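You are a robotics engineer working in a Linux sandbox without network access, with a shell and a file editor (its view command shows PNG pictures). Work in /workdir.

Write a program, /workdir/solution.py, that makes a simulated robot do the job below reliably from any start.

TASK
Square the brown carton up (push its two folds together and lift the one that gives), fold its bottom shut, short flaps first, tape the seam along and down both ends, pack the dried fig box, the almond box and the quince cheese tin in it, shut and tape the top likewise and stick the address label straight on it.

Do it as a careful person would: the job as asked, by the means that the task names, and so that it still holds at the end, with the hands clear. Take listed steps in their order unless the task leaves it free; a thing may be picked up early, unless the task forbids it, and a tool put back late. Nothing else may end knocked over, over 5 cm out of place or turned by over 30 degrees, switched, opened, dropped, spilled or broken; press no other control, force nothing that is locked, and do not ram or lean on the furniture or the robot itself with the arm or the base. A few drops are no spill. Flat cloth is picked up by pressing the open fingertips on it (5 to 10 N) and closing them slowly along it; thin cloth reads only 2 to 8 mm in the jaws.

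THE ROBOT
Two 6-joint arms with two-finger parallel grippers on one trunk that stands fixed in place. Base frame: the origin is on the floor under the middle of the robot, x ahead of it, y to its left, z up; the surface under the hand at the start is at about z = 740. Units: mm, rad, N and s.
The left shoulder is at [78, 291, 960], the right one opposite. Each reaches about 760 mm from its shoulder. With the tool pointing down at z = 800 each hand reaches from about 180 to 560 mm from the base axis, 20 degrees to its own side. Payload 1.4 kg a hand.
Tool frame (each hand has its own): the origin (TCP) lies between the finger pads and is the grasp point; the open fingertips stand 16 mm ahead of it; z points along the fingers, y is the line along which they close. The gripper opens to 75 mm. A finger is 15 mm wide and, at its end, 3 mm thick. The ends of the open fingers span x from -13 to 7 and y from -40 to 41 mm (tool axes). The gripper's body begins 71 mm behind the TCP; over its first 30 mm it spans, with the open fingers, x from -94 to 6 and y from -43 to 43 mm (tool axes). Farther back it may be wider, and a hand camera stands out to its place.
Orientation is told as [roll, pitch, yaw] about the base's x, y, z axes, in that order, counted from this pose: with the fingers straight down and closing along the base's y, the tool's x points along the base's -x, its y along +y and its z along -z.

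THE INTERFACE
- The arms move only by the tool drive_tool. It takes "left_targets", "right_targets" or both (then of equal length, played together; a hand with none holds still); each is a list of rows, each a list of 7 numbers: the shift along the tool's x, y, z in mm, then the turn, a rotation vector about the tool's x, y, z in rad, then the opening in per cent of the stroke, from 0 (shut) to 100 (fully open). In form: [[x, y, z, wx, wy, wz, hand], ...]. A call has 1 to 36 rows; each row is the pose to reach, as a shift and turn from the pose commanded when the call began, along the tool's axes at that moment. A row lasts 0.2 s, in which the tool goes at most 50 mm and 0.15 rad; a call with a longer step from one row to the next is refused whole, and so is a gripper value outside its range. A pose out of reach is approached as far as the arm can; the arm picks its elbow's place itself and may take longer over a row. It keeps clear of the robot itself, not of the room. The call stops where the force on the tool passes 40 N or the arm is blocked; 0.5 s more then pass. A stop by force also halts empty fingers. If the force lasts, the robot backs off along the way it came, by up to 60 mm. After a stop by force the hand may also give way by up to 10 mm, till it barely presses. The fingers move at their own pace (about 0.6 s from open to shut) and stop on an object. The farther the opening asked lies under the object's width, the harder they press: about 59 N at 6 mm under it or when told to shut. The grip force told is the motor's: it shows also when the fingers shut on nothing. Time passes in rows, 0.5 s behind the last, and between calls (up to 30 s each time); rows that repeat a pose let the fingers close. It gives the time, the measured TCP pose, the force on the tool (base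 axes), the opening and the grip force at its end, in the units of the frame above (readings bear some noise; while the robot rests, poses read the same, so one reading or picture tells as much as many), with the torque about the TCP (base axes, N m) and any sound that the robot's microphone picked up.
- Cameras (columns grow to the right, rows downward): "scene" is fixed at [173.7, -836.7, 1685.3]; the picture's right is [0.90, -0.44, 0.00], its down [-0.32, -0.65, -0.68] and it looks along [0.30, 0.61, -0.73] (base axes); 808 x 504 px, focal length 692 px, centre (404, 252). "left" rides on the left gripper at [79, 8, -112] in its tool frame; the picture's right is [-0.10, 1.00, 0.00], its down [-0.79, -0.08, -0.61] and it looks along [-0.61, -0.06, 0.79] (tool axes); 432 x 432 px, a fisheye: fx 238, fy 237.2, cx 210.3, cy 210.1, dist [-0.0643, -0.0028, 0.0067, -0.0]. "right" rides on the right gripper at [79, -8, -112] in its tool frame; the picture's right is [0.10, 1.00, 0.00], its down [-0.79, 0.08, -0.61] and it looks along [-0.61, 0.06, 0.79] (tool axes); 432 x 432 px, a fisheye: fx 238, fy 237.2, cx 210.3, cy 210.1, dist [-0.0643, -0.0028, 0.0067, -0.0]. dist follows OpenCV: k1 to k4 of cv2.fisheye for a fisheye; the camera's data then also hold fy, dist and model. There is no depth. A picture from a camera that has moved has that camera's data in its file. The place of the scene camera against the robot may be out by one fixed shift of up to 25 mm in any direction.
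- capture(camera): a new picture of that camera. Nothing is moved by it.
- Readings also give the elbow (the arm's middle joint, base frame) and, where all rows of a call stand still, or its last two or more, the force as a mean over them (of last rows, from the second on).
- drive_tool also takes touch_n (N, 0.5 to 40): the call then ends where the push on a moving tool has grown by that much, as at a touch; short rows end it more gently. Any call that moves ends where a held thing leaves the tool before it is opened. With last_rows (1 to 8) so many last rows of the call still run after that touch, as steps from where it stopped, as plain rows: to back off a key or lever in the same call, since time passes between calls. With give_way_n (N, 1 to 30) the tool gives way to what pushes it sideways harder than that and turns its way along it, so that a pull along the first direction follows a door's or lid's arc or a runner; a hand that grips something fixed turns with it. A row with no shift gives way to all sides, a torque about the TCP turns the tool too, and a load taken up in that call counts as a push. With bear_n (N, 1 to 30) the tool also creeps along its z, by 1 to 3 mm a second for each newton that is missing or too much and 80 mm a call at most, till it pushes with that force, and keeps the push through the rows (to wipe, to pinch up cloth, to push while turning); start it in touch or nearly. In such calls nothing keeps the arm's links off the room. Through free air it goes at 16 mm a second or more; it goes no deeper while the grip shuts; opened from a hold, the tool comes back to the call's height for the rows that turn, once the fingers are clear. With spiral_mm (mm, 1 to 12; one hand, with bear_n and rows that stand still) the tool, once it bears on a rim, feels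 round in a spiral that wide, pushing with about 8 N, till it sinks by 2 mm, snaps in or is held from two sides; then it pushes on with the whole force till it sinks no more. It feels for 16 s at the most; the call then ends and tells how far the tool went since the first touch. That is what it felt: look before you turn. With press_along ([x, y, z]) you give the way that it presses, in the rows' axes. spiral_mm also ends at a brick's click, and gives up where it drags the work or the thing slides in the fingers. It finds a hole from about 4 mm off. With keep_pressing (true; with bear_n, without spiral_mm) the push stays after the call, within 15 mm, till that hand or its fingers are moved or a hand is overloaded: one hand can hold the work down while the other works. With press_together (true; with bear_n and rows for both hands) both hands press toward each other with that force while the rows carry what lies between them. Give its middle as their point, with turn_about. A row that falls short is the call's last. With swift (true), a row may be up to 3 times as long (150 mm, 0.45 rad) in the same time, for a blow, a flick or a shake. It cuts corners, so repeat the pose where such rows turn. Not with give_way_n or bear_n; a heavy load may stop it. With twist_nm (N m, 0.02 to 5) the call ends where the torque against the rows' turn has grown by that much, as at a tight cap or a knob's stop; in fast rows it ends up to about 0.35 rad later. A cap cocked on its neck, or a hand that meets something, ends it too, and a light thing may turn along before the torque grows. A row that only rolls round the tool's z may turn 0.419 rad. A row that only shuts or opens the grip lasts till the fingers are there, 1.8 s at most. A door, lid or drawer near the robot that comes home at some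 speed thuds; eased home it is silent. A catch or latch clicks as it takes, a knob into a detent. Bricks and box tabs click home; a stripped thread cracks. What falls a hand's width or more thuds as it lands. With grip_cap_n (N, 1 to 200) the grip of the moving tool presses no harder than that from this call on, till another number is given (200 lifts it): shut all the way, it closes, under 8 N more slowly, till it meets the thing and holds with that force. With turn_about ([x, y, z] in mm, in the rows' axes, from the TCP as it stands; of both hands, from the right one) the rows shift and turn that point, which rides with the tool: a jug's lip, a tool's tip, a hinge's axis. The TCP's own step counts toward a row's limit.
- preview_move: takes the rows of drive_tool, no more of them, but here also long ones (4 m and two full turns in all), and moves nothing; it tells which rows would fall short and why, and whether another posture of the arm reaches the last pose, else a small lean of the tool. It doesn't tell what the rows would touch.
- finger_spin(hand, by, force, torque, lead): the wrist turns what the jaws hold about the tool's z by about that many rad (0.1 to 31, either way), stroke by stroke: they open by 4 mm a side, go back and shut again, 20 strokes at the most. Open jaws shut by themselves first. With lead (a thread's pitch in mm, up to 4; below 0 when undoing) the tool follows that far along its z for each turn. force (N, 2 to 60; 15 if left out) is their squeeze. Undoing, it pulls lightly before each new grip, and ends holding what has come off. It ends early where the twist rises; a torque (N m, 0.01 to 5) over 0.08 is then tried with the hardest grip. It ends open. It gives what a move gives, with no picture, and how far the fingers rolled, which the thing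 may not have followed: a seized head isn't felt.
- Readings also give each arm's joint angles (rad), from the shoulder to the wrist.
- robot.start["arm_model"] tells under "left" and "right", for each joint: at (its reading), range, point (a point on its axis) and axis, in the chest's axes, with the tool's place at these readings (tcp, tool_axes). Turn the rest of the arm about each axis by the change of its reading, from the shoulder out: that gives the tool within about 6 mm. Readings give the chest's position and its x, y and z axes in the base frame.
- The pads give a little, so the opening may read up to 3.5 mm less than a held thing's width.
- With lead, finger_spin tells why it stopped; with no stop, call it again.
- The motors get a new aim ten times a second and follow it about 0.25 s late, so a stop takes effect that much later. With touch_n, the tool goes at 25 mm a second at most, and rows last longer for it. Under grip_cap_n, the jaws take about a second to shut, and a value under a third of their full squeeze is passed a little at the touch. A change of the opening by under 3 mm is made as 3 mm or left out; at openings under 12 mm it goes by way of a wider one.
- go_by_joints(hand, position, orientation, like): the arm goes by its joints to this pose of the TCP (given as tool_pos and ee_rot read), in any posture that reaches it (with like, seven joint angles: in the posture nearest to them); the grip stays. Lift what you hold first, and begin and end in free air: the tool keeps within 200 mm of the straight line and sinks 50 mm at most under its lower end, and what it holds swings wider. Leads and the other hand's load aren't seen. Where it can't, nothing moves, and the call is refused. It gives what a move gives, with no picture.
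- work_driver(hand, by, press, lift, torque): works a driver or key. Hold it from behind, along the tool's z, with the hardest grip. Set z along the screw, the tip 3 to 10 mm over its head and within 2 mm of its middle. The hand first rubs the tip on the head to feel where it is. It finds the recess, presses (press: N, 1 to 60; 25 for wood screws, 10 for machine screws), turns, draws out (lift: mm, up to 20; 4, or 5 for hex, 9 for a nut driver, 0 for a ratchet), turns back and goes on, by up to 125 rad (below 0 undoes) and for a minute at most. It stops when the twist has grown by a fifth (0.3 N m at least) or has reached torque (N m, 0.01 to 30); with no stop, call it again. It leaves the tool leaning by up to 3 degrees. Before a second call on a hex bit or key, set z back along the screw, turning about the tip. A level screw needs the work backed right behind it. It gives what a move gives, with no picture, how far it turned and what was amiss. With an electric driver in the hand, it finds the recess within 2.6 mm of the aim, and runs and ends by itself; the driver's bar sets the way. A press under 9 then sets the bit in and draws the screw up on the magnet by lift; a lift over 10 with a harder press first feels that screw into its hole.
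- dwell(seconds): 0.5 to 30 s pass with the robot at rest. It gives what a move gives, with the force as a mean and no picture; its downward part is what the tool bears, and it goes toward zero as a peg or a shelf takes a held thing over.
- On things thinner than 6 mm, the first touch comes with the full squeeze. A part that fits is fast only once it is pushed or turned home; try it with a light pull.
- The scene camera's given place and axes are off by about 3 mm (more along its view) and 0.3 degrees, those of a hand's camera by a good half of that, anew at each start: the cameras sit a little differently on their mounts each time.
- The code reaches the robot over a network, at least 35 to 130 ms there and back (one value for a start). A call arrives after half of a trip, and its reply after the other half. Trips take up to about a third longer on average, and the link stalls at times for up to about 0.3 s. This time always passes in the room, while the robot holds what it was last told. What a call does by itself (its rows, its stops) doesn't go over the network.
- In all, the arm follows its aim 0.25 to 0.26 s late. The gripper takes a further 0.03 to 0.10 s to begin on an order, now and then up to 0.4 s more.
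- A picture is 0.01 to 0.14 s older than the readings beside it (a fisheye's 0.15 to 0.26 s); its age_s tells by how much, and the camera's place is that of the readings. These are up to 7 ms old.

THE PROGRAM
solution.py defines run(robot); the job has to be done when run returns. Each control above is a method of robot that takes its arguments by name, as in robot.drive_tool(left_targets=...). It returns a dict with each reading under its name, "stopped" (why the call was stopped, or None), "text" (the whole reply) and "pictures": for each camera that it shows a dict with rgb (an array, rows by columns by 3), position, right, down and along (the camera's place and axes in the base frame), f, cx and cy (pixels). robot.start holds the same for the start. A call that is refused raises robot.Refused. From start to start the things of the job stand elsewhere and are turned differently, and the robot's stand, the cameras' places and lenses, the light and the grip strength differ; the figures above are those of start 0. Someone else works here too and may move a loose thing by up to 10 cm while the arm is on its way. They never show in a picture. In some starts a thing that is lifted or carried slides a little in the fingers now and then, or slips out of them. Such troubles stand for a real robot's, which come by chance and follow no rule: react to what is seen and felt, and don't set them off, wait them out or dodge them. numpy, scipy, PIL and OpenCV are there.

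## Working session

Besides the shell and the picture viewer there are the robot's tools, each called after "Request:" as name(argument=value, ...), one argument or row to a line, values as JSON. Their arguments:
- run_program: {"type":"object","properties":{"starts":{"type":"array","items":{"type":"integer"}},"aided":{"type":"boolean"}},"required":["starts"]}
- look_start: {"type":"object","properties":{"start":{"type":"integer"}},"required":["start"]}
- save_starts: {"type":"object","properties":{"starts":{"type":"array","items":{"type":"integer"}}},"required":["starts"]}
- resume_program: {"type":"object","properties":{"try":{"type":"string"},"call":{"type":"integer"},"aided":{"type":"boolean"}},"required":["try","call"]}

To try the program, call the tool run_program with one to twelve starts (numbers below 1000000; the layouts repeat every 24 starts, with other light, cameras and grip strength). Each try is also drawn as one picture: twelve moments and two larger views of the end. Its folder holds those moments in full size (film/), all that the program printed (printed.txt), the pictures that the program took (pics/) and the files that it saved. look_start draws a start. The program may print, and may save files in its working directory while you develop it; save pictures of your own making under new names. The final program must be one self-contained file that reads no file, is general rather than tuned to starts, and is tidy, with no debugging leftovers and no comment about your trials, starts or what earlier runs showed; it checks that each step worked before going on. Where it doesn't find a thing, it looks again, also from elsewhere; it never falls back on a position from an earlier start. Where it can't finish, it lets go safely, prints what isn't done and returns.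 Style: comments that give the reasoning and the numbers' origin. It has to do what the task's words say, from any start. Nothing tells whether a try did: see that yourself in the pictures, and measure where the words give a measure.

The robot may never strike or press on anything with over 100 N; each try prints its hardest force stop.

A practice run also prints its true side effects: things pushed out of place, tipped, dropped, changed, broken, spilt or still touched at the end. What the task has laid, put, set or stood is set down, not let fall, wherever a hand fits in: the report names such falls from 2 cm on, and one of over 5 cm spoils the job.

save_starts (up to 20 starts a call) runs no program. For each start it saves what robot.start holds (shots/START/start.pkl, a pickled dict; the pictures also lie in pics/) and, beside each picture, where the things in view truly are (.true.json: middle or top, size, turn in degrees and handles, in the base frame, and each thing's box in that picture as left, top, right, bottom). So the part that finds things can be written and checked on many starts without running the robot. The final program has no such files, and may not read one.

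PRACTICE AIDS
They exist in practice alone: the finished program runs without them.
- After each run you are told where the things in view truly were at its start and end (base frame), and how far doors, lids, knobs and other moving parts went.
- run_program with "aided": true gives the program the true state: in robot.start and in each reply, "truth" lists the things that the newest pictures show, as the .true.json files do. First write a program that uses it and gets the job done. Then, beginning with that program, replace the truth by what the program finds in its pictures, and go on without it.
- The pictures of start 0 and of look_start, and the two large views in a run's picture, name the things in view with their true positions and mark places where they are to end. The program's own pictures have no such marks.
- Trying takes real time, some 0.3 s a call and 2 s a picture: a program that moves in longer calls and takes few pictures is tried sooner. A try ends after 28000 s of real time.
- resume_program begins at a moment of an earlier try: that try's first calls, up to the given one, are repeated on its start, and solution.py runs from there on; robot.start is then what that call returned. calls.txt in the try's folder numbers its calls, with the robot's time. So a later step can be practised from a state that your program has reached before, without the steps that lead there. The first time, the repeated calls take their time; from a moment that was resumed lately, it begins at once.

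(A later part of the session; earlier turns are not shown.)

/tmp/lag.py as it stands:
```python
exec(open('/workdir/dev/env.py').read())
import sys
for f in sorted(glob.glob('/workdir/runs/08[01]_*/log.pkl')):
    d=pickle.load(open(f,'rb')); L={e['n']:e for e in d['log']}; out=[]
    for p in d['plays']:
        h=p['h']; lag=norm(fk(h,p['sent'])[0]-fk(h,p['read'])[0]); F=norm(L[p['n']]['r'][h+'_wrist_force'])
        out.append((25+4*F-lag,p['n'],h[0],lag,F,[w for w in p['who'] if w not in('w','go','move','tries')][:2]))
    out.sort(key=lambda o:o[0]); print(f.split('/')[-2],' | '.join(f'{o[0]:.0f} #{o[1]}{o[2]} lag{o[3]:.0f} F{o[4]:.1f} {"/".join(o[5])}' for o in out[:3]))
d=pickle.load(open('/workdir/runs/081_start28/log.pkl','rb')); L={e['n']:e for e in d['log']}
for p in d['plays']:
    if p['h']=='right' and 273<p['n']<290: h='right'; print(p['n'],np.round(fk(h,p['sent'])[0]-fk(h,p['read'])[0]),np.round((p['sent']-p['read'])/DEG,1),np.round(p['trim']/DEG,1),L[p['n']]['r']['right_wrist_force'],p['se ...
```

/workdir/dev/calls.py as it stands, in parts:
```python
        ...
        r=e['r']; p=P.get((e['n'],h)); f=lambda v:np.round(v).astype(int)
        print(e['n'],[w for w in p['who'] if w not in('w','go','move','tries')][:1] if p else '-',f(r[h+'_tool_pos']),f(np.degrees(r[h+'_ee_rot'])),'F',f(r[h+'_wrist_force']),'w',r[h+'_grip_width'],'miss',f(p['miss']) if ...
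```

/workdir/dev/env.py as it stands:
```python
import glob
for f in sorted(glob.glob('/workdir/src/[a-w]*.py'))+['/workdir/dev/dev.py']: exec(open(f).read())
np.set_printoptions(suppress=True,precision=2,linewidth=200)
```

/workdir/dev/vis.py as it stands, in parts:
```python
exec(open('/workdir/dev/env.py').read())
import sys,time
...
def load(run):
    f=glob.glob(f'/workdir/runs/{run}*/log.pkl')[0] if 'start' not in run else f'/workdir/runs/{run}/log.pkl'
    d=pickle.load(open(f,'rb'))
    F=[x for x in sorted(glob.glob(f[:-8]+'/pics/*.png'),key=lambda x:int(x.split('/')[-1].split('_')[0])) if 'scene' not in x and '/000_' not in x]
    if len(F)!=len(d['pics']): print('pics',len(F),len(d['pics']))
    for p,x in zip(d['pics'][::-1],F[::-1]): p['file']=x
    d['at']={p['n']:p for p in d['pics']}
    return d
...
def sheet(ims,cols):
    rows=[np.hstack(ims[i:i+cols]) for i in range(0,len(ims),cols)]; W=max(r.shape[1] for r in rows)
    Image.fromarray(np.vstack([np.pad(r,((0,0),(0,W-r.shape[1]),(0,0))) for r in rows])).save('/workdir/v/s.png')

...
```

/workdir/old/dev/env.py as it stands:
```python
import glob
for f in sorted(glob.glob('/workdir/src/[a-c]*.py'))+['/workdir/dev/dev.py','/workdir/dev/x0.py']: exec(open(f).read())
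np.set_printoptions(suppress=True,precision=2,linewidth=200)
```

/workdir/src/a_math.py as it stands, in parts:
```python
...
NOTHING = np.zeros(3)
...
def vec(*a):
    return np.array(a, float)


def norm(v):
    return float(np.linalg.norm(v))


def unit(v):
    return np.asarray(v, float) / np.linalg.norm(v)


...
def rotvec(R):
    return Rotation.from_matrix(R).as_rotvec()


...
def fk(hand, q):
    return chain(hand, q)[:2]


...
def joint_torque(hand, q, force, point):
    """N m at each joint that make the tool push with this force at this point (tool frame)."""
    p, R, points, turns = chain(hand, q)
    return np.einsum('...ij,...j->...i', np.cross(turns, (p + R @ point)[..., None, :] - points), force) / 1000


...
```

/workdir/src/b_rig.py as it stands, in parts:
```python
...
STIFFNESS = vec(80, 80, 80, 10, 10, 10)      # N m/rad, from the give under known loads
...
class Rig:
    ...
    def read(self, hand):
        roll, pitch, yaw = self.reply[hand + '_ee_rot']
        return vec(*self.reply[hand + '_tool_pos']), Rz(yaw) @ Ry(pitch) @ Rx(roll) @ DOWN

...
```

```bash
cd /workdir && cat src/g_start.py
```

```text
# ---------------------------------------------------------------- making room

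# The carton is worked on in the middle, where both hands reach; nothing loose stays here.
WORK_ZONE = Box((480, -75, TABLE), np.eye(3), (400, 490, 400))


def outline(boxes):
    return np.vstack([box_shape([box])[0][::3] for box in boxes])


def crowding(points, boxes, room):
    """0 if the points keep this far off all boxes, 1 if they touch one, and more if they lie in it."""
    return max(0.0, 1 - min(box.distance(points).min() for box in boxes) / room)


def overhang(rig, points, margin):
    return max(0.0, 1 + rig.table.distance(points).max() / margin)


def grip_on(size, pitch, off, tilt=0.0):
    """The hand's pose in the frame of a box or tin: across its width, with the tips 16 mm below its top."""
    R = Rx(tilt) @ axes(vec(np.sin(pitch), 0, -np.cos(pitch)), X)
    return vec(off, 0, size[2] / 2 - 16) - R @ TIP, R


def on_thing(thing, grip, above=0.0, gap=None):
    return to(thing.p + thing.R @ grip[0] + Z * above, thing.R @ grip[1], gap)


def down_to(thing, grip):
    return [on_thing(thing, grip, 70), on_thing(thing, grip)]


def carry(rig, hand, name, grip):
    """Tells the arm what it holds: its width, its weight, and balls that cover it."""
    arm, inside = rig.arm[hand], lambda p: (p - grip[0]) @ grip[1]
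    if name == 'gun':
        balls, arm.width, arm.load, arm.spot = GUN_BALLS, HANDLE_WIDTH, (4.3, inside(vec(0, -15, 0))), inside(ROLLER)
    else:
        x, y, r = GOODS[name] / 2
        balls = np.array([(a, b, 0, r + 2) for a in np.linspace(r - x, x - r, 4) for b in (r - y, y - r)])
        arm.width, arm.load = 2 * y, (1.5, inside(NOTHING))
    arm.holding, arm.grip, arm.held = name, grip, np.c_[inside(balls[:, :3]), balls[:, 3]]


def measure_grip(rig, hand):
    """Sees how the held thing lies in the hand now: between flat jaws it can slide two ways and pivot."""
    arm = rig.arm[hand]
    name, (place, turn) = arm.holding, arm.grip
    rig.check_grip(hand, name)
    colour = 'brown' if name in ('gun', 'tin') else KINDS[name].colour        # in the hand's shade, yellow looks brown
    shape = ROLL if name == 'gun' else KINDS[name].shape
    picture = snap(rig, hand, True)
    p, R = arm.pose(picture.reading + arm.offset)

    def seen(x):
        own = R @ rot(vec(0, x[3], 0)) @ turn.T
        return placed(shape, p + R @ x[:3] - own @ place, own)

    fits = [refine(picture, colour, seen, (slide, 0, 0, 0), (6, 1.5, 3, 0.08), 12) for slide in (0, -12, 12, -24, 24)]
    fit = max(fits, key=lambda fit: fit.score)
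    if fit.share > 0.7 and fit.matched > 9:
        turn = turn @ rot(vec(0, -fit.x[3], 0))
        carry(rig, hand, name, (place - turn @ fit.x[:3], turn))


def has_slid(arm, grip):
    """Whether the held thing lies more than 12 mm or 14 degrees off this grip."""
    return arm.holding and (norm(arm.grip[0] - grip[0]) > 12 or norm(rotvec(arm.grip[1] @ grip[1].T)) > 14 * DEG)


def opening_for(name):
    return 50 if name == 'gun' else OPEN


def take(rig, hand, name, grip):
    """Lifts a thing off the table. The card boxes and the tin get half the grip that the gun needs."""
    rig.rest(OTHER[hand])
    rig.come(hand, on_thing(rig.things[name], grip, 70, opening_for(name)))
    thing = find(rig, hand, name)
    rig.move(hand, on_thing(thing, grip, 45), on_thing(thing, grip), speed=12, hold=1)
    rig.grip(hand, 0, 200 if name == 'gun' else 30)
    carry(rig, hand, name, grip)
    try:
        rig.check_grip(hand, name)
    except Retry:
        rig.arm[hand].empty()
        rig.grip(hand, opening_for(name))
        rig.move(hand, on_thing(thing, grip, 70), speed=12)
        raise
    rig.homes.setdefault(name, thing)
    rig.move(hand, on_thing(thing, grip, 40), speed=10, hold=1)
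    rig.check_grip(hand, name)


def put(rig, hand, thing):
    """Sets the held thing down where `thing` says. The arm takes off its weight before the fingers open."""
    rig.come(hand, on_thing(thing, rig.arm[hand].grip, 40))
    measure_grip(rig, hand)
    grip = rig.arm[hand].grip
    rig.move(hand, on_thing(thing, grip, 25), on_thing(thing, grip, 1), speed=7)
    rig.arm[hand].empty()
    rig.move(hand, to(), hold=1)
    rig.grip(hand, opening_for(thing.name))
    rig.things[thing.name] = thing
    rig.move(hand, on_thing(thing, grip, 70), speed=20)


def put_back(rig, hand):
    """Empties a hand that trouble has left holding something."""
    if rig.arm[hand].holding in rig.things:
        put(rig, hand, rig.things[rig.arm[hand].holding])


def both_ends(thing):
    """A box looks the same from both ends, a tin from all sides."""
    return [thing.at(thing.p, thing.yaw + turn * DEG) for turn in range(0, 360, 20 if thing.name == 'tin' else 180)]


def pull_out(rig, name):
    """Slides one of the goods away from what hems it in, under the shut fingertips."""
    hand, thing, others = OWNER[name], rig.things[name], rig.room([name])
    points, top = outline([thing]), thing.p + Z * GOODS[name][2] / 2
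    by = min((level(a * DEG) * far for a, far in product(range(0, 360, 15), (30, 50, 70, 90))),
             key=lambda by: sum(crowding(points + by * t, others, 45 * t) for t in (0.3, 0.6, 1))
             + overhang(rig, points + by, 15) + norm(by) / 300)

    def ways(R):
        stages = [(0, 50, None), (0, 8, None), (0, 0, None), (0, -1, -6 * Z), (1, -1, -6 * Z + 2.5 * unit(by)), (1, 0, NOTHING), (1, 50, None)]
        return [tip_at(top + by * t + Z * height, R, TIP_END, 0, push) for t, height, push in stages]

    options = [(np.hypot(a, b) / 100, rot(vec(a, b, 0) * DEG) @ Rz(roll * DEG) @ DOWN)
               for a, b, roll in product((0, -10, 10, -20, 20), (0, -10, 10, -20, 20), range(-180, 180, 30))]
    rig.arm[hand].spot = TIP_END
    R, = rig.choose(hand, options, ways, others, 0, room=12, other=False)[1]
    rig.rest(OTHER[hand])
    rig.come(hand, ways(R)[0])
    top += (find(rig, hand, name).p - thing.p) * (1, 1, 0)
    rig.move(hand, *ways(R)[1:], speed=6, hold=1)
    rig.things[name] = thing.at(thing.p + by, thing.yaw)
    rig.things[name] = search(rig, hand, name, thing.p + by)


def easiest_grip(rig, name):
    """The grip on one of the goods that leaves the hand most room, 3 mm at least. It is not lifted from under the label."""
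    for _ in range(3):
        options = [(abs(pitch) / 150 + abs(off) / 200 + abs(tilt) / 40, thing, grip_on(GOODS[name], pitch * DEG, off, tilt * DEG))
                   for thing, pitch, off, tilt in product(both_ends(rig.things[name]), (0, -15, 15, -30), (0, -20, 20), (0, -10, 10))
                   if name != 'tin' or not (off or tilt)]
        share, (rig.things[name], grip) = rig.choose(OWNER[name], options, down_to, rig.room([name]), OPEN, other=False)
        if share > 3 / 8 and not crowding(outline([rig.things[name]]), [rig.things['label']], 5):
            return grip
        pull_out(rig, name)
    raise GiveUp(f'the hand has no room to take the {name}')


@persistent
def set_aside(rig, name, keep_out):
    """Moves one of the goods, unless it lies outside these boxes and so that the hand can take it for packing."""
    hand, packing = OWNER[name], packing_grip(name)
    put_back(rig, hand)
    others, now = rig.room([name]), rig.things[name]
    fixed = [box for key, box in rig.things.items() if key != name]

    def cost(thing):
        points = outline([thing])
        return crowding(points, keep_out, 20) + crowding(points, fixed, 45) / 2 + overhang(rig, points, 15)

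    if cost(now) < 0.3 and rig.choose(hand, [(0, t) for t in both_ends(now)], lambda t: down_to(t, packing), others, OPEN,
                                      other=False)[0] > 0.7:
        return
    grip, options = easiest_grip(rig, name), []
    for x, y, turn in product(range(290, 541, 25), range(210, 621, 25), (-60, -30, 0, 30, 60)):
        p = vec(x, y * SIDE[hand], KINDS[name].height)
        thing = now.at(p, heading(mount(hand) - p) + turn * DEG)
        options.append((cost(thing) + norm(p - now.p) / 3000 + abs(turn) / 1000, thing))
    place, = rig.choose(hand, options, lambda t: down_to(t, packing) + down_to(t, grip), others, OPEN, other=False)[1]
    take(rig, hand, name, grip)
    put(rig, hand, place)


# ---------------------------------------------------------------- squaring the carton up

def flat_room(c):
    """The room that squaring takes: the carton flat, and with its left wall rising and leaning over."""
    return [box for skew in (FLAT, SQUARE, 135 * DEG) for box in c.raised(skew).boxes()]


def flat_place(rig):
    """Where the flat carton is squared: its flaps' edge on the table, in reach of both hands, off the fixed things."""
    fixed = [rig.things[name] for name in ('label', 'leaflet', 'gun')]
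    points = outline(flat_room(lying_flat((0, 0), 0)))[::2]

    def cost(x, y):
        moved = points + vec(x, y, 0)
        return (crowding(moved, fixed, 30) + overhang(rig, moved[moved[:, 2] < TABLE + 5], 12)
                + np.hypot(x - 470, y + 120) / 400)

    return vec(*min(product(range(450, 511, 10), range(-200, -79, 10)), key=lambda xy: cost(*xy))), 0.0


def sliding_way(rig, place):
    """The carton's middle and yaw on its way to a place, by a bend that keeps it off the fixed things.

    It only turns with the hand while it slides by some 3 mm a degree, so a way that is too short gets loops.
    """
    c, fixed = rig.carton, [rig.things[name] for name in ('label', 'leaflet', 'gun')]
    rim = (outline(c.boxes())[::2] - c.p) @ Rz(c.yaw)
    shift, turn, radius = vec(*place[0] - c.p[:2], 0), wrap(place[1] - c.yaw), 16
    loops = max(int(np.ceil((2.5 * abs(turn) / DEG - norm(shift)) / (2 * np.pi * radius))), 0)

    def poses(bend):
        return [(c.p + shift * t + bend * np.sin(np.pi * t) + radius * (level(2 * np.pi * loops * t) - X), c.yaw + turn * t)
                for t in np.linspace(0, 1, 7 + 8 * loops)]

    def cost(bend):
        return norm(bend) / 200 + 7 * np.mean([crowding(p + rim @ Rz(yaw).T, fixed, 20) for p, yaw in poses(bend)])

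    return poses(min((vec(x, y, 0) for x, y in product((0, -20, -40, -60), (0, -30, 30))), key=cost))


@persistent
def drag(rig, place):
    """Slides the flat or shut carton with one open hand on it: the tips grip three times as well as the table does."""
    def ways(spot, roll, lean, *stages):
        R = Rz(roll) @ DOWN @ Ry(-lean)
        return [tip_at(p + Rz(yaw) @ spot + Z * height, Rz(yaw) @ R, TIP, OPEN, push) for (p, yaw), height, push in stages]

    flat = rig.carton.skew < 30 * DEG
    spots = ([vec(x, y, BOARD + SHORT / 2 * np.sin(FLAT)) for x, y in product((0, -45, 45), (-25, -75))] if flat else
             [vec(0, y, LID) for y in (-25, 25)])
    # The carton stays some 4 degrees behind the hand's turn.
    beyond = lambda: (place[0], place[1] + np.clip(wrap(place[1] - rig.carton.yaw), -4 * DEG, 4 * DEG))
    path = sliding_way(rig, beyond())
    options = [(norm(spot[:2] - (0, -25)) / 400 + lean / 100, spot, roll * DEG, lean * DEG)
               for spot, roll, lean in product(spots, range(-180, 180, 30), (0, 12, 24))]
    plan = lambda *o: ways(*o, (path[0], 60, None), (path[-1], 60, None), *[(pose, 0, -10 * Z) for pose in path[::2]])
    plans = {h: rig.choose(h, options, plan, list(rig.things.values()), OPEN, other=False) for h in HANDS}
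    hand = 'right' if plans['right'][0] > plans['left'][0] - 0.2 else 'left'
    how = plans[hand][1]
    put_back(rig, hand)
    rig.rest(OTHER[hand])
    rig.come(hand, *ways(*how, (path[0], 60, None)))
    confirm(rig, hand)
    path = sliding_way(rig, beyond())
    rig.move(hand, *ways(*how, (path[0], 10, None)), speed=15)
    rig.move(hand, *ways(*how, (path[0], 0, None), (path[0], -1, -10 * Z)), speed=4)
    # The table's friction, 0.27 of the 13 N on it, is pushed for in advance: the soft wrist would trail by 15 mm.
    drags = [(b, -1, -10 * Z + 3 * (b[0] - a[0]) / max(norm(b[0] - a[0]), 8)) for a, b in zip(path, path[1:])]
    rig.move(hand, *ways(*how, *drags), speed=8, turn=0.05, hold=1)
    rig.carton = rig.carton.moved(*place)
    rig.move(hand, *ways(*how, (path[-1], 0, NOTHING), (path[-1], 60, None)), speed=15, hold=1)
    look(rig, hand)


def stands_at(c, place, within):
    """Whether the carton is within so many mm of the place, and a quarter as many degrees."""
    return norm(c.p[:2] - place[0]) < within and abs(wrap(c.yaw - place[1])) < within * 0.25 * DEG


def slide(rig, place, within):
    for _ in range(4):
        if not stands_at(rig.carton, place, within):
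            drag(rig, place)


@persistent
def square(rig, place):
    """Opens the flat carton. Its creases are too stiff for a push between the folds alone, so the left hand pins the
    lower layer while the right one lifts the fold that gives and pushes it toward the other.

    The walls spring back by 55 degrees, so they are taken to their stop at 135.
    """
    def frame():
        """Origin on the lower wall's inner face, at the fold that stays; x away, y left, z up."""
        c = rig.carton
        A = c.R @ Ry(SQUARE)
        return c.wall('near')[0] + A @ vec(0, LONG / 2, BOARD / 2), A

    # The long flap below stands out 3.5 mm beyond the short one on it. The shut tips' far corner goes onto that lip.
    corner, heel = vec(-3, 2.5, 16), vec(-3, -14.5, 16)

    def pin(ahead, height, lean, push=None):
        p, A = frame()
        R = A @ axes(vec(np.sin(lean), 0, -np.cos(lean)), Y)
        return tip_at(p + A @ vec(ahead - RIM, -120, height), R, corner, 0, None if push is None else A @ push)

    def fold(angle, radius, out, push, lean, swing):
        """The fingers, 25 mm apart, take the fold between them and swing so that the camera passes the left hand."""
        (p, A), late = frame(), np.clip(angle / (60 * DEG) - 1, 0, 1)
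        R = A @ Rz(20 * DEG * late + swing) @ Rx(lean) @ Rz(-25 * DEG * late) @ DOWN
        outward = vec(0, -np.cos(angle), np.sin(angle))
        return tip_at(p + A @ (vec(-110, -LONG, -out) + radius * outward), R, heel, 25, -push * A @ outward)

    if rig.carton.skew < 30 * DEG:
        slide(rig, place, 18)
    # While the fold lies low it would slip off the slanting finger, but for the push toward the other fold.
    first = rig.carton.skew - FLAT
    arc = [(a, 141 if a < 100 * DEG else 136, 3.5, np.interp(a / DEG, [20, 55], [3.5, 0]))
           for a in np.arange(first + 5 * DEG, 137 * DEG, 5 * DEG)]
    things = list(rig.things.values())
    rig.arm['left'].spot, rig.arm['right'].spot = corner, heel
    lean, = rig.choose('left', [(abs(a - 40) / 50, a * DEG) for a in (30, 35, 40, 45)],
                       lambda a: [pin(0, 50, a), pin(0, 12, a, -14 * Z)], things, 0, room=5, other=False)[1]
    options = [(abs(a - 35) / 50 + abs(b) / 60, a * DEG, b * DEG) for a, b in product((25, 35, 45), range(-20, 21, 10))]
    how = rig.choose('right', options, lambda *o: [fold(first, 162, -8, 0, *o)] + [fold(*a, *o) for a in arc[2::4]],
                     things, 25, other=[pin(4, 0, lean, -14 * Z)])[1]
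    rig.come('right', fold(first, 162, -70, 0, *how))
    confirm(rig, 'right')
    rig.move('right', fold(first, 162, -8, 0, *how), speed=12)
    seen = rig.carton
    rig.come('left', pin(-8, 40, lean))
    confirm(rig, 'left')
    # The tips come in level with the upper layer's edge and go 3 mm too far: they or the carton give way.
    rig.move('left', pin(-8, 4.5, lean), speed=8)
    rig.settle('left')
    rig.move('left', pin(6.5, 4.5, lean), speed=3, hold=1)
    rig.move('left', pin(5, 0, lean), pin(4, -0.5, lean, vec(2, 0, -14)), speed=2, hold=1)
    rig.carton = seen
    rig.move('right', fold(first, 158, 5.5, 0, *how), fold(first, 143, 5.5, 0, *how), fold(first, 141, 5, 3.5, *how), speed=3, hold=1)
    rig.move('right', *[fold(*a, *how) for a in arc[:7]], speed=4)
    rig.move('right', *[fold(*a, *how) for a in arc[6:]], speed=8, hold=2)
    rig.wait(30)              # a crease that is held bent springs back less
    rig.move('right', *[fold(a * DEG, 136, 3.5, 0, *how) for a in range(130, 80, -5)], speed=10)
    A = frame()[1]
    rig.shift('right', A @ vec(0, -15, 50), speed=12)
    rig.carton = seen.raised(80 * DEG)
    rig.move('left', to(push=NOTHING), to(rig.arm['left'].aim[0] + A @ vec(-8, 0, 55)), speed=12, hold=1)
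    for hand in HANDS:
        rig.arm[hand].spot = TIP
    if look(rig, 'right').skew < 62 * DEG:
        raise Retry('the carton does not stay square')


@persistent
def stand_up(rig, xy, yaw):
    """Lifts the lying carton by its upper long flap and stands it on its other end. The flap hardly bends."""
    goal = standing(xy, yaw, False).but(skew=rig.carton.skew)

    def ways(side, tilt, lean, off):
        # A level hand is too near the shoulder, so it comes slanting down and the carton tips up into the grip.
        c = rig.carton
        start, end = (flap_hold(k, 'far', side, -3 * DEG, lean, off) for k in (c, goal))
        R0 = flap_hold(c, 'far', side, -tilt, lean, off)[1]
        corners = (np.vstack([box.corners() for box in c.boxes()]) - start[0]) @ start[1]
        path = [to(start[0] + c.R[:, 2] * 48, R0, 50), to(start[0], R0), to(start[0] + 8 * Z, R0), to(start[0] + 58 * Z, R0)]
        for t in np.linspace(0, 1, 9)[1:]:
            p, R = start[0] + (end[0] - start[0]) * t, R0 @ rot(rotvec(R0.T @ end[1]) * t)
            path.append(to(vec(*p[:2], TABLE + 28 - (corners @ R[2]).min()), R))
        return path + [end, flap_hold(goal, 'far', side, 0, lean, off)]

    options = lambda hand: [(abs(tilt - 22) / 60 + abs(lean - 52) / 100 + abs(off - 40) / 300, SIDE[hand], tilt * DEG, lean * DEG, off)
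                            for tilt, lean, off in product((20, 25, 30, 35), range(40, 77, 6), (10, 40, 70))]
    plans = {h: rig.choose(h, options(h), ways, list(rig.things.values()), 50, other=False) for h in HANDS}
    hand = max(HANDS, key=lambda h: plans[h][0])
    how = plans[hand][1]
    rig.arm[hand].spot = NOTHING
    rig.rest(OTHER[hand])
    rig.come(hand, ways(*how)[0])
    confirm(rig, hand)
    path = ways(*how)
    rig.move(hand, path[1], speed=10)
    grip_flap(rig, hand, to(path[2][0], gap=0))
    rig.move(hand, *path[3:-2], speed=12, turn=0.08, hold=1)
    rig.carton = goal
    rig.move(hand, *path[-2:], speed=5, turn=0.06, hold=1)
    leave_flap(rig, hand)
    look(rig, hand)


def open_carton(rig):
    """Clears the middle of the table, brings the flat carton there, squares it up and stands it bottom up."""
    park_gun(rig)
    place = flat_place(rig)
    swept = [Box(p, Rz(yaw), (2 * RIM + 30, LONG + SHORT + 30, 200)) for p, yaw in sliding_way(rig, place)]
    fold = Box(vec(*place[0] - (110, 185), TABLE), np.eye(3), (120, 90, 200))       # where the right hand comes down
    for name in sorted(GOODS, key=lambda name: -rig.things['label'].distance(rig.things[name].p)):
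        set_aside(rig, name, swept + [WORK_ZONE, fold])
    square(rig, place)
    stand_up(rig, *BOTTOM)
```

```bash
cd /workdir && sed -n 1,210p src/a_math.py | grep -n -A14 "def joint_torque"; cat > /tmp/lag2.py <<'E'
exec(open('/workdir/dev/env.py').read())
import sys
D=[]
for f in sorted(glob.glob('/workdir/runs/0[78]*/log.pkl')):
    try: d=pickle.load(open(f,'rb'))
    except Exception: continue
    if 'plays' not in d or '081_start28' in f: continue
    L={e['n']:e for e in d['log']}; stops=[e['n'] for e in d['log'] if e['r'].get('stopped')]
    for p in d['plays']:
        if any(0<=p['n']-s<8 for s in stops): continue
        h=p['h']; (a,Ra),(b,Rb)=fk(h,p['sent']),fk(h,p['read']); lag=a-b
        if norm(lag)<36: continue
        r=L[p['n']]['r']; F=vec(*r[h+'_wrist_force']); M=vec(*r[h+'_moment']); q=p['read']
        give=fk(h,q+joint_torque(h,q,-F,NOTHING)/STIFFNESS)[0]-b
        D.append((norm(lag),norm(F),norm(M),norm(rotvec(Ra@Rb.T)),norm(give),norm(lag-give),-F@unit(lag),f.split('/')[-2],p['n'],[w for w in p['who'] if w not in('w','go','move','tries')][0]))
A=np.array([x[:7] for x in D]); print(len(A))
import matplotlib; matplotlib.use('Agg'); import matplotlib.pyplot as plt
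fig,ax=plt.subplots(2,2,figsize=(12,9)); kinds=sorted({x[9] for x in D})
for k in kinds:
    m=np.array([x[9]==k for x in D])
    if m.sum()<5: continue
    ax[0,0].plot(A[m,1],A[m,0],'.',ms=3,label=k); ax[0,1].plot(A[m,4],A[m,0],'.',ms=3); ax[1,0].plot(A[m,1],A[m,3],'.',ms=3); ax[1,1].plot(A[m,6],A[m,0],'.',ms=3)
for a,t in zip(ax.flat,('lag vs F','lag vs give','angle vs F','lag vs F along')): a.set_title(t); a.grid()
ax[0,0].legend(); plt.tight_layout(); plt.savefig('/workdir/v/s.png',dpi=80)
E
OMP_NUM_THREADS=1 python3 /tmp/lag2.py; grep -B3 "STOP.*blocked" runs/07[0-4]*/log.txt | cut -c1-150 | head -30
```

```text
151:def joint_torque(hand, q, force, point):
152-    """N m at each joint that make the tool push with this force at this point (tool frame)."""
153-    p, R, points, turns = chain(hand, q)
154-    return np.einsum('...ij,...j->...i', np.cross(turns, (p + R @ point)[..., None, :] - points), force) / 1000
155-
156-
157-# ---------------------------------------------------------------- what could collide
158-
159-def finger_balls():
160-    """One finger as balls (x, y from its inner face, z, radius): a fin that widens toward the tool's -x."""
161-    balls = []
162-    for z, back, r in ((13.5, -10, 2.2), (8, -15, 2.8), (0, -22, 4), (-10, -31, 5.2), (-21, -43, 6.5),
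163-                       (-33, -62, 8.5), (-44, -85, 9), (-58, -96, 12)):
164-        count = int(np.clip((6 - back) / (2.4 * r), 2, 4))
165-        balls += [(x, r, z, r) for x in np.linspace(back + r, 6 - r, count)]
1412
runs/070_start4/log.txt-lag 44 F 5.7 excess -4 blocked swift/plain [False, False]
runs/070_start4/log.txt:   STOP #82 stopped in row 1 (right hand): the arm was blocked; the commanded pose is now the measured one
runs/070_start4/log.txt:   STOP #83 stopped in row 1 (right hand): the arm was blocked; the commanded pose is now the measured one
runs/070_start4/log.txt-lag 46 F 5.6 excess -1 blocked swift/plain [True, True]
runs/070_start4/log.txt:   STOP #86 stopped in row 1 (right hand): the arm was blocked; the commanded pose is now the measured one
runs/070_start4/log.txt-lag 56 F 6.7 excess 5 blocked swift/plain [True, False]
runs/070_start4/log.txt:   STOP #90 stopped in row 1 (right hand): the arm was blocked; the commanded pose is now the measured one
runs/070_start4/log.txt-lag 49 F 5.7 excess 1 blocked swift/plain [True, False]
runs/070_start4/log.txt:   STOP #94 stopped in row 1 (right hand): the arm was blocked; the commanded pose is now the measured one
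runs/070_start4/log.txt-lag 51 F 5.8 excess 3 blocked swift/plain [True, False]
runs/070_start4/log.txt:   STOP #98 stopped in row 1 (right hand): the arm was blocked; the commanded pose is now the measured one
runs/070_start4/log.txt-lag 55 F 5.5 excess 8 blocked swift/plain [True, False]
runs/070_start4/log.txt:   STOP #102 stopped in row 1 (right hand): the arm was blocked; the commanded pose is now the measured one
runs/070_start4/log.txt-lag 50 F 5.7 excess 2 blocked swift/plain [True, False]
runs/070_start4/log.txt:   STOP #106 stopped in row 1 (right hand): the arm was blocked; the commanded pose is now the measured one
runs/070_start4/log.txt-lag 52 F 6.3 excess 2 blocked swift/plain [True, False]
runs/070_start4/log.txt:   STOP #110 stopped in row 1 (right hand): the arm was blocked; the commanded pose is now the measured one
runs/070_start4/log.txt-lag 50 F 5.6 excess 3 blocked swift/plain [True, False]
runs/070_start4/log.txt:   STOP #114 stopped in row 1 (right hand): the arm was blocked; the commanded pose is now the measured one
runs/070_start4/log.txt-lag 55 F 6.3 excess 5 blocked swift/plain [True, False]
runs/070_start4/log.txt:   STOP #118 stopped in row 1 (right hand): the arm was blocked; the commanded pose is now the measured one
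runs/070_start4/log.txt-lag 54 F 5.8 excess 6 blocked swift/plain [True, False]
runs/070_start4/log.txt:   STOP #122 stopped in row 1 (right hand): the arm was blocked; the commanded pose is now the measured one
runs/070_start4/log.txt-lag 51 F 6.2 excess 1 blocked swift/plain [True, False]
runs/070_start4/log.txt:   STOP #126 stopped in row 1 (right hand): the arm was blocked; the commanded pose is now the measured one
runs/070_start4/log.txt-lag 54 F 6.7 excess 3 blocked swift/plain [True, False]
runs/070_start4/log.txt:   STOP #130 stopped in row 1 (right hand): the arm was blocked; the commanded pose is now the measured one
--
runs/071_start4/log.txt-   choose r 1.00 ()
runs/071_start4/log.txt-  take right gun ([-80 -28  -6] R) t=750 #309Traceback (most recent call last):
  File "/tmp/lag2.py", line 17, in <module>
    import matplotlib; matplotlib.use('Agg'); import matplotlib.pyplot as plt
    ^^^^^^^^^^^^^^^^^
ModuleNotFoundError: No module named 'matplotlib'
```

```bash
cd /workdir && sed -i '/^import matplotlib/,$d' /tmp/lag2.py && cat >> /tmp/lag2.py <<'E'
for k in sorted({x[9] for x in D}):
    S=[x for x in D if x[9]==k]
    if len(S)<5: continue
    S.sort(key=lambda x:-(x[0]-25-4*x[1])); print(k,len(S))
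    for x in S[:4]: print('   lag %.0f F %.1f M %.2f ang %.3f give %.0f resid %.0f along %.1f'%x[:7],x[7],x[8])
E
OMP_NUM_THREADS=1 python3 /tmp/lag2.py; ls dev/*.py | tr '\n' ' '; grep -l "swift" dev/*.py
```

```text
1412
back_off 5
   lag 50 F 7.5 M 0.28 ang 0.060 give 52 resid 14 along 7.1 074_start1 675
   lag 42 F 5.8 M 0.34 ang 0.046 give 38 resid 6 along 4.9 074_start7 331
   lag 54 F 10.4 M 1.18 ang 0.104 give 68 resid 46 along 6.1 074_start6 691
   lag 37 F 6.2 M 0.30 ang 0.054 give 52 resid 16 along 6.1 074_start6 642
bend_long 59
   lag 92 F 9.3 M 0.39 ang 0.317 give 88 resid 6 along 8.4 080_start16 582
   lag 83 F 7.9 M 0.31 ang 0.284 give 82 resid 9 along 7.9 081_start37 635
   lag 84 F 8.1 M 0.22 ang 0.293 give 81 resid 7 along 8.1 073_start9 616
   lag 82 F 7.9 M 0.24 ang 0.288 give 78 resid 5 along 7.5 074_start0 602
crease 86
   lag 49 F 7.2 M 0.11 ang 0.156 give 37 resid 14 along 5.4 074_start1 189
   lag 38 F 4.9 M 0.07 ang 0.122 give 16 resid 30 along 2.2 074_start4 202
   lag 48 F 7.5 M 0.13 ang 0.161 give 24 resid 34 along 3.8 080_start2 232
   lag 40 F 5.7 M 0.06 ang 0.136 give 19 resid 27 along 2.9 080_start2 233
drag 66
   lag 56 F 10.7 M 0.21 ang 0.166 give 74 resid 22 along 9.9 071_start0 98
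   lag 51 F 9.9 M 0.18 ang 0.155 give 66 resid 24 along 9.0 074_start6 97
   lag 51 F 10.0 M 0.20 ang 0.166 give 69 resid 22 along 9.0 080_start15 110
   lag 54 F 10.9 M 0.19 ang 0.163 give 75 resid 25 along 10.1 074_start0 98
hold_beside 62
   lag 90 F 14.1 M 0.03 ang 0.283 give 93 resid 8 along 11.3 080_start12 326
   lag 84 F 13.9 M 0.09 ang 0.246 give 74 resid 11 along 10.1 080_start15 766
   lag 91 F 15.7 M 0.19 ang 0.282 give 100 resid 13 along 13.3 081_start45 307
   lag 79 F 12.9 M 0.11 ang 0.256 give 64 resid 16 along 9.8 080_start16 335
hold_shut 120
   lag 68 F 10.7 M 0.12 ang 0.194 give 34 resid 51 along 4.8 080_start20 627
   lag 71 F 11.7 M 0.09 ang 0.214 give 67 resid 6 along 9.3 081_start46 638
   lag 62 F 9.4 M 0.11 ang 0.208 give 40 resid 37 along 5.1 081_start47 296
   lag 69 F 11.4 M 0.13 ang 0.223 give 53 resid 19 along 8.4 080_start8 299
lay_label 23
   lag 47 F 9.8 M 0.29 ang 0.121 give 49 resid 7 along 9.0 081_start46 727
   lag 48 F 10.5 M 0.19 ang 0.123 give 44 resid 5 along 8.8 081_start37 772
   lag 46 F 10.1 M 0.22 ang 0.121 give 43 resid 16 along 8.5 074_start5 772
   lag 46 F 10.1 M 0.15 ang 0.119 give 49 resid 5 along 9.1 080_start18 729
press_label 115
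   lag 48 F 9.1 M 0.09 ang 0.130 give 41 resid 17 along 6.9 080_start12 837
   lag 51 F 9.9 M 0.28 ang 0.139 give 43 resid 17 along 7.3 080_start19 729
   lag 47 F 9.1 M 0.12 ang 0.132 give 43 resid 7 along 7.4 074_start4 726
   lag 49 F 9.6 M 0.04 ang 0.137 give 47 resid 2 along 8.0 081_start37 787
roll 610
   lag 57 F 4.4 M 0.78 ang 0.212 give 37 resid 20 along 4.2 071_start14 363
   lag 58 F 4.6 M 0.60 ang 0.202 give 46 resid 14 along 4.6 071_start14 365
   lag 62 F 5.7 M 0.75 ang 0.230 give 44 resid 19 along 5.1 080_start10 333
   lag 63 F 6.7 M 0.76 ang 0.249 give 46 resid 20 along 5.6 071_start9 294
settle 63
   lag 67 F 2.1 M 0.05 ang 0.184 give 15 resid 57 along 1.6 074_start2 118
   lag 43 F 2.3 M 0.08 ang 0.142 give 23 resid 20 along 2.3 081_start30 638
   lag 42 F 2.6 M 0.11 ang 0.138 give 26 resid 16 along 2.5 081_start27 314
   lag 41 F 2.8 M 0.14 ang 0.139 give 14 resid 27 along 1.7 081_start37 689
square 45
   lag 87 F 12.7 M 0.09 ang 0.264 give 84 resid 3 along 8.8 080_start13 165
   lag 93 F 15.0 M 0.10 ang 0.283 give 92 resid 9 along 9.6 080_start13 185
   lag 88 F 13.9 M 0.05 ang 0.266 give 82 resid 8 along 8.7 080_start13 205
   lag 92 F 15.8 M 0.17 ang 0.274 give 76 resid 21 along 7.8 080_start13 145
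stick_label 6
   lag 49 F 10.1 M 0.11 ang 0.136 give 46 resid 5 along 9.0 073_start9 774
   lag 52 F 11.4 M 0.14 ang 0.145 give 56 resid 6 along 10.2 073_start9 776
   lag 47 F 10.4 M 0.14 ang 0.125 give 44 resid 6 along 9.0 073_start9 772
   lag 47 F 11.1 M 0.16 ang 0.125 give 41 resid 21 along 8.4 073_start9 765
take 12
   lag 52 F 2.7 M 0.10 ang 0.150 give 18 resid 69 along -2.6 074_start2 123
   lag 46 F 8.0 M 0.39 ang 0.124 give 21 resid 48 along 2.5 074_start5 65
   lag 36 F 6.5 M 0.33 ang 0.097 give 32 resid 6 along 6.1 081_start45 54
   lag 45 F 9.4 M 0.28 ang 0.115 give 88 resid 47 along 9.1 071_start14 54
travel 136
   lag 55 F 1.6 M 0.06 ang 0.156 give 4 resid 55 along -0.8 074_start2 117
   lag 44 F 2.7 M 0.13 ang 0.146 give 22 resid 22 along 2.2 071_start14 351
   lag 51 F 4.6 M 0.17 ang 0.162 give 42 resid 14 along 4.0 081_start34 293
   lag 48 F 4.2 M 0.09 ang 0.153 give 35 resid 18 along 3.4 071_start14 358
dev/base.py dev/cal6.py dev/calfit.py dev/calls.py dev/col.py dev/common.py dev/dev.py dev/dry.py dev/e1.py dev/e2.py dev/e3.py dev/e4.py dev/e5.py dev/e6.py dev/e7.py dev/e8.py dev/ed.py dev/env.py dev/errfit.py dev/fake.py dev/gfit.py dev/gfit2.py dev/gfit3.py dev/goods.py dev/gp.py dev/guard.py dev/guard2.py dev/hb.py dev/lag.py dev/lay.py dev/lay2.py dev/layouts.py dev/lb.py dev/mg.py dev/mk24.py dev/mksurveys.py dev/ov.py dev/ovl.py dev/pick_survey.py dev/pk.py dev/pk2.py dev/places.py dev/places2.py dev/r1.py dev/rig2.py dev/s1.py dev/s2.py dev/s3.py dev/s4.py dev/s5.py dev/s6.py dev/search_tape.py dev/shares.py dev/sheet.py dev/t1.py dev/t2.py dev/tp.py dev/v1.py dev/v2.py dev/v3.py dev/v4.py dev/v5.py dev/v6.py dev/v7.py dev/v8.py dev/vis.py dev/x0.py dev/x1.py dev/x2.py dev/x3.py dev/x4.py dev/x5.py dev/x6.py dev/x7.py dev/x8.py dev/y1.py dev/y2.py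 dev/y3.py dev/y4.py dev/y5.py dev/y6.py dev/y7.py dev/y8.py dev/y9.py dev/z1.py dev/z2.py dev/z3.py dev/z4.py dev/z4.py
```

```bash
cd /workdir && cat dev/z4.py; grep "^lag" runs/070_start4/log.txt
```

```text
def exp(g):
    survey(g); park_gun(g); fetch_gun(g,WORK); keep(g,'gun',dict(stage='survey'))
    a=g.arm['right']; c=standing(BOTTOM[0]+vec(50,0),BOTTOM[1],False)
    way=roller_at(c,a.grip,vec(-END-40,0,20),0)
    modes=[{}, dict(give_way_n=30), dict(touch_n=40), dict(twist_nm=5), dict(swift=True), dict(tail='grip'), dict(tail='hold'), dict(grip_cap_n=200), {}]
    for m in modes:
        m=dict(m); tail=m.pop('tail',None)
        for _ in range(3):
            try: g.travel('right',way); break
            except Retry as e: print('travel',e)
        q=a.joints(*a.aim); st=a.strain(q,NOTHING); rows=[]
        p0,R0=a.sent
        for k in (0.5,1,1,1):
            sense=-np.sign(st)*np.array((2,2,2,-3,-2,-2))*k
            p,R=fk('right',q+a.lead(q,sense,NOTHING)); rows.append([*R0.T@(p-p0),*rotvec(R0.T@R),0])
        if tail=='grip': rows.append(rows[-1][:6]+[6])
        if tail=='hold': rows+=rows[-1:]*8
        r=g.reply=g.robot.drive_tool(right_targets=rows,**m); a.sent=(p,R); a.sense=np.clip(sense,-1,1)
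        lag=p-vec(*r['right_tool_pos']); F=vec(*r['right_wrist_force'])
        print(m,tail,'lag',np.round(lag),F,'ex',round(norm(lag)-25-4*norm(F)),'t',r['time'],r['stopped'],'|',r['text'][:200].replace('\n',' / ') if m.get('give_way_n') else '')
        if r['stopped']: g.after_stop('right',(p0,R0),'measured one' in r['stopped'])
        a.unsure=True
lag 44 F 5.7 excess -4 blocked swift/plain [False, False]
lag 46 F 5.6 excess -1 blocked swift/plain [True, True]
lag 56 F 6.7 excess 5 blocked swift/plain [True, False]
lag 49 F 5.7 excess 1 blocked swift/plain [True, False]
lag 51 F 5.8 excess 3 blocked swift/plain [True, False]
lag 55 F 5.5 excess 8 blocked swift/plain [True, False]
lag 50 F 5.7 excess 2 blocked swift/plain [True, False]
lag 52 F 6.3 excess 2 blocked swift/plain [True, False]
lag 50 F 5.6 excess 3 blocked swift/plain [True, False]
lag 55 F 6.3 excess 5 blocked swift/plain [True, False]
lag 54 F 5.8 excess 6 blocked swift/plain [True, False]
lag 51 F 6.2 excess 1 blocked swift/plain [True, False]
lag 54 F 6.7 excess 3 blocked swift/plain [True, False]
lag 52 F 6.0 excess 3 blocked swift/plain [True, False]
```

```bash
cd /workdir && grep -l "give_way_n" runs/07*/log.txt; grep -h "^{" runs/07*/log.txt | cut -c1-220; grep -B2 "STOP.*blocked" runs/071*/log.txt runs/073*/log.txt runs/074*/log.txt| grep STOP | cut -c1-100; cat dev/lag.py
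```

```text
runs/072_start0/log.txt
{'stopped': None, 'text': 'left hand would fall short: row 1, 2, 3, 4, 5 (row 1: joint 4 at its end (1 is at the shoulder); short by 111.0 mm and 0.436 rad; no clear posture reaches the last pose from here)', 'left hand 
{} None lag [-5. -0. 36.] [-0.2  0.1 -2. ] ex 3 t 124.1 None | 
{'give_way_n': 30} None lag [-4. -0. 35.] [-0.2  1.  -0.4] ex 6 t 127.4 None | time: 127.4 / left_tool_pos: [307.1, 329.5, 985.9] / left_ee_rot: [-0.028, 0.025, -0.011] / left_wrist_force: [-2.7, -0.2, -0.1] / left_mean 
{'touch_n': 40} None lag [-5. -0. 34.] [-0.4 -0.6 -1.6] ex 3 t 130.7 None | 
{'twist_nm': 5} None lag [-4. -1. 33.] [ 0.  -1.  -0.6] ex 4 t 134.0 None | 
{'swift': True} None lag [-4. -0. 36.] [-0.3  0.8 -1.7] ex 4 t 137.3 None | 
{} grip lag [-6. -1. 38.] [ 0.4  0.3 -2.3] ex 4 t 140.8 None | 
{} hold lag [-4. -0. 36.] [-0.5 -0.2 -1. ] ex 7 t 145.7 None | 
{'grip_cap_n': 200} None lag [-5. -0. 36.] [-1.7 -0.4 -2.7] ex -1 t 149.0 None | 
{} None lag [-5. -0. 38.] [-0.7  0.6 -2.9] ex 1 t 152.4 None | 
runs/071_start4/log.txt:   STOP #320 stopped in row 12 (right hand): the arm was blocked; the comman
runs/071_start4/log.txt:   STOP #344 stopped in row 6 (right hand): the arm was blocked; the command
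exec(open('/workdir/dev/vis.py').read())
np.set_printoptions(precision=3,suppress=True,linewidth=200)
run=sys.argv[1]; d=pickle.load(open(f'runs/{run}/log.pkl','rb')); L={e['n']:e for e in d['log']}; s=''
for p in d['plays']:
    if p['h']=='right' and p['load'] is not None and p['load'][0]>3:
        r=L[p['n']]['r']; lag=fk('right',p['sent'])[0]-vec(*r['right_tool_pos']); F=vec(*r['right_wrist_force']); ex=norm(lag)-25-4*norm(F)
        if len(sys.argv)>2 and int(sys.argv[2])<=p['n']<=int(sys.argv[3]): print(p['n'],p['who'][1:3],'lag',np.round(lag),'F',F,'ex',round(ex),p['sent']-p['read'],'trim',p['trim'][1:4],'miss',np.round(p['miss']))
        elif norm(lag)>25: s+=f" {p['n']}:{ex:.0f}"
print(run,s)
for e in d['log']:
    if e['r'].get('stopped') and 'block' in e['r']['stopped']: print(e['n'],e['r']['right_tool_pos'],e['r']['right_wrist_force'])
```

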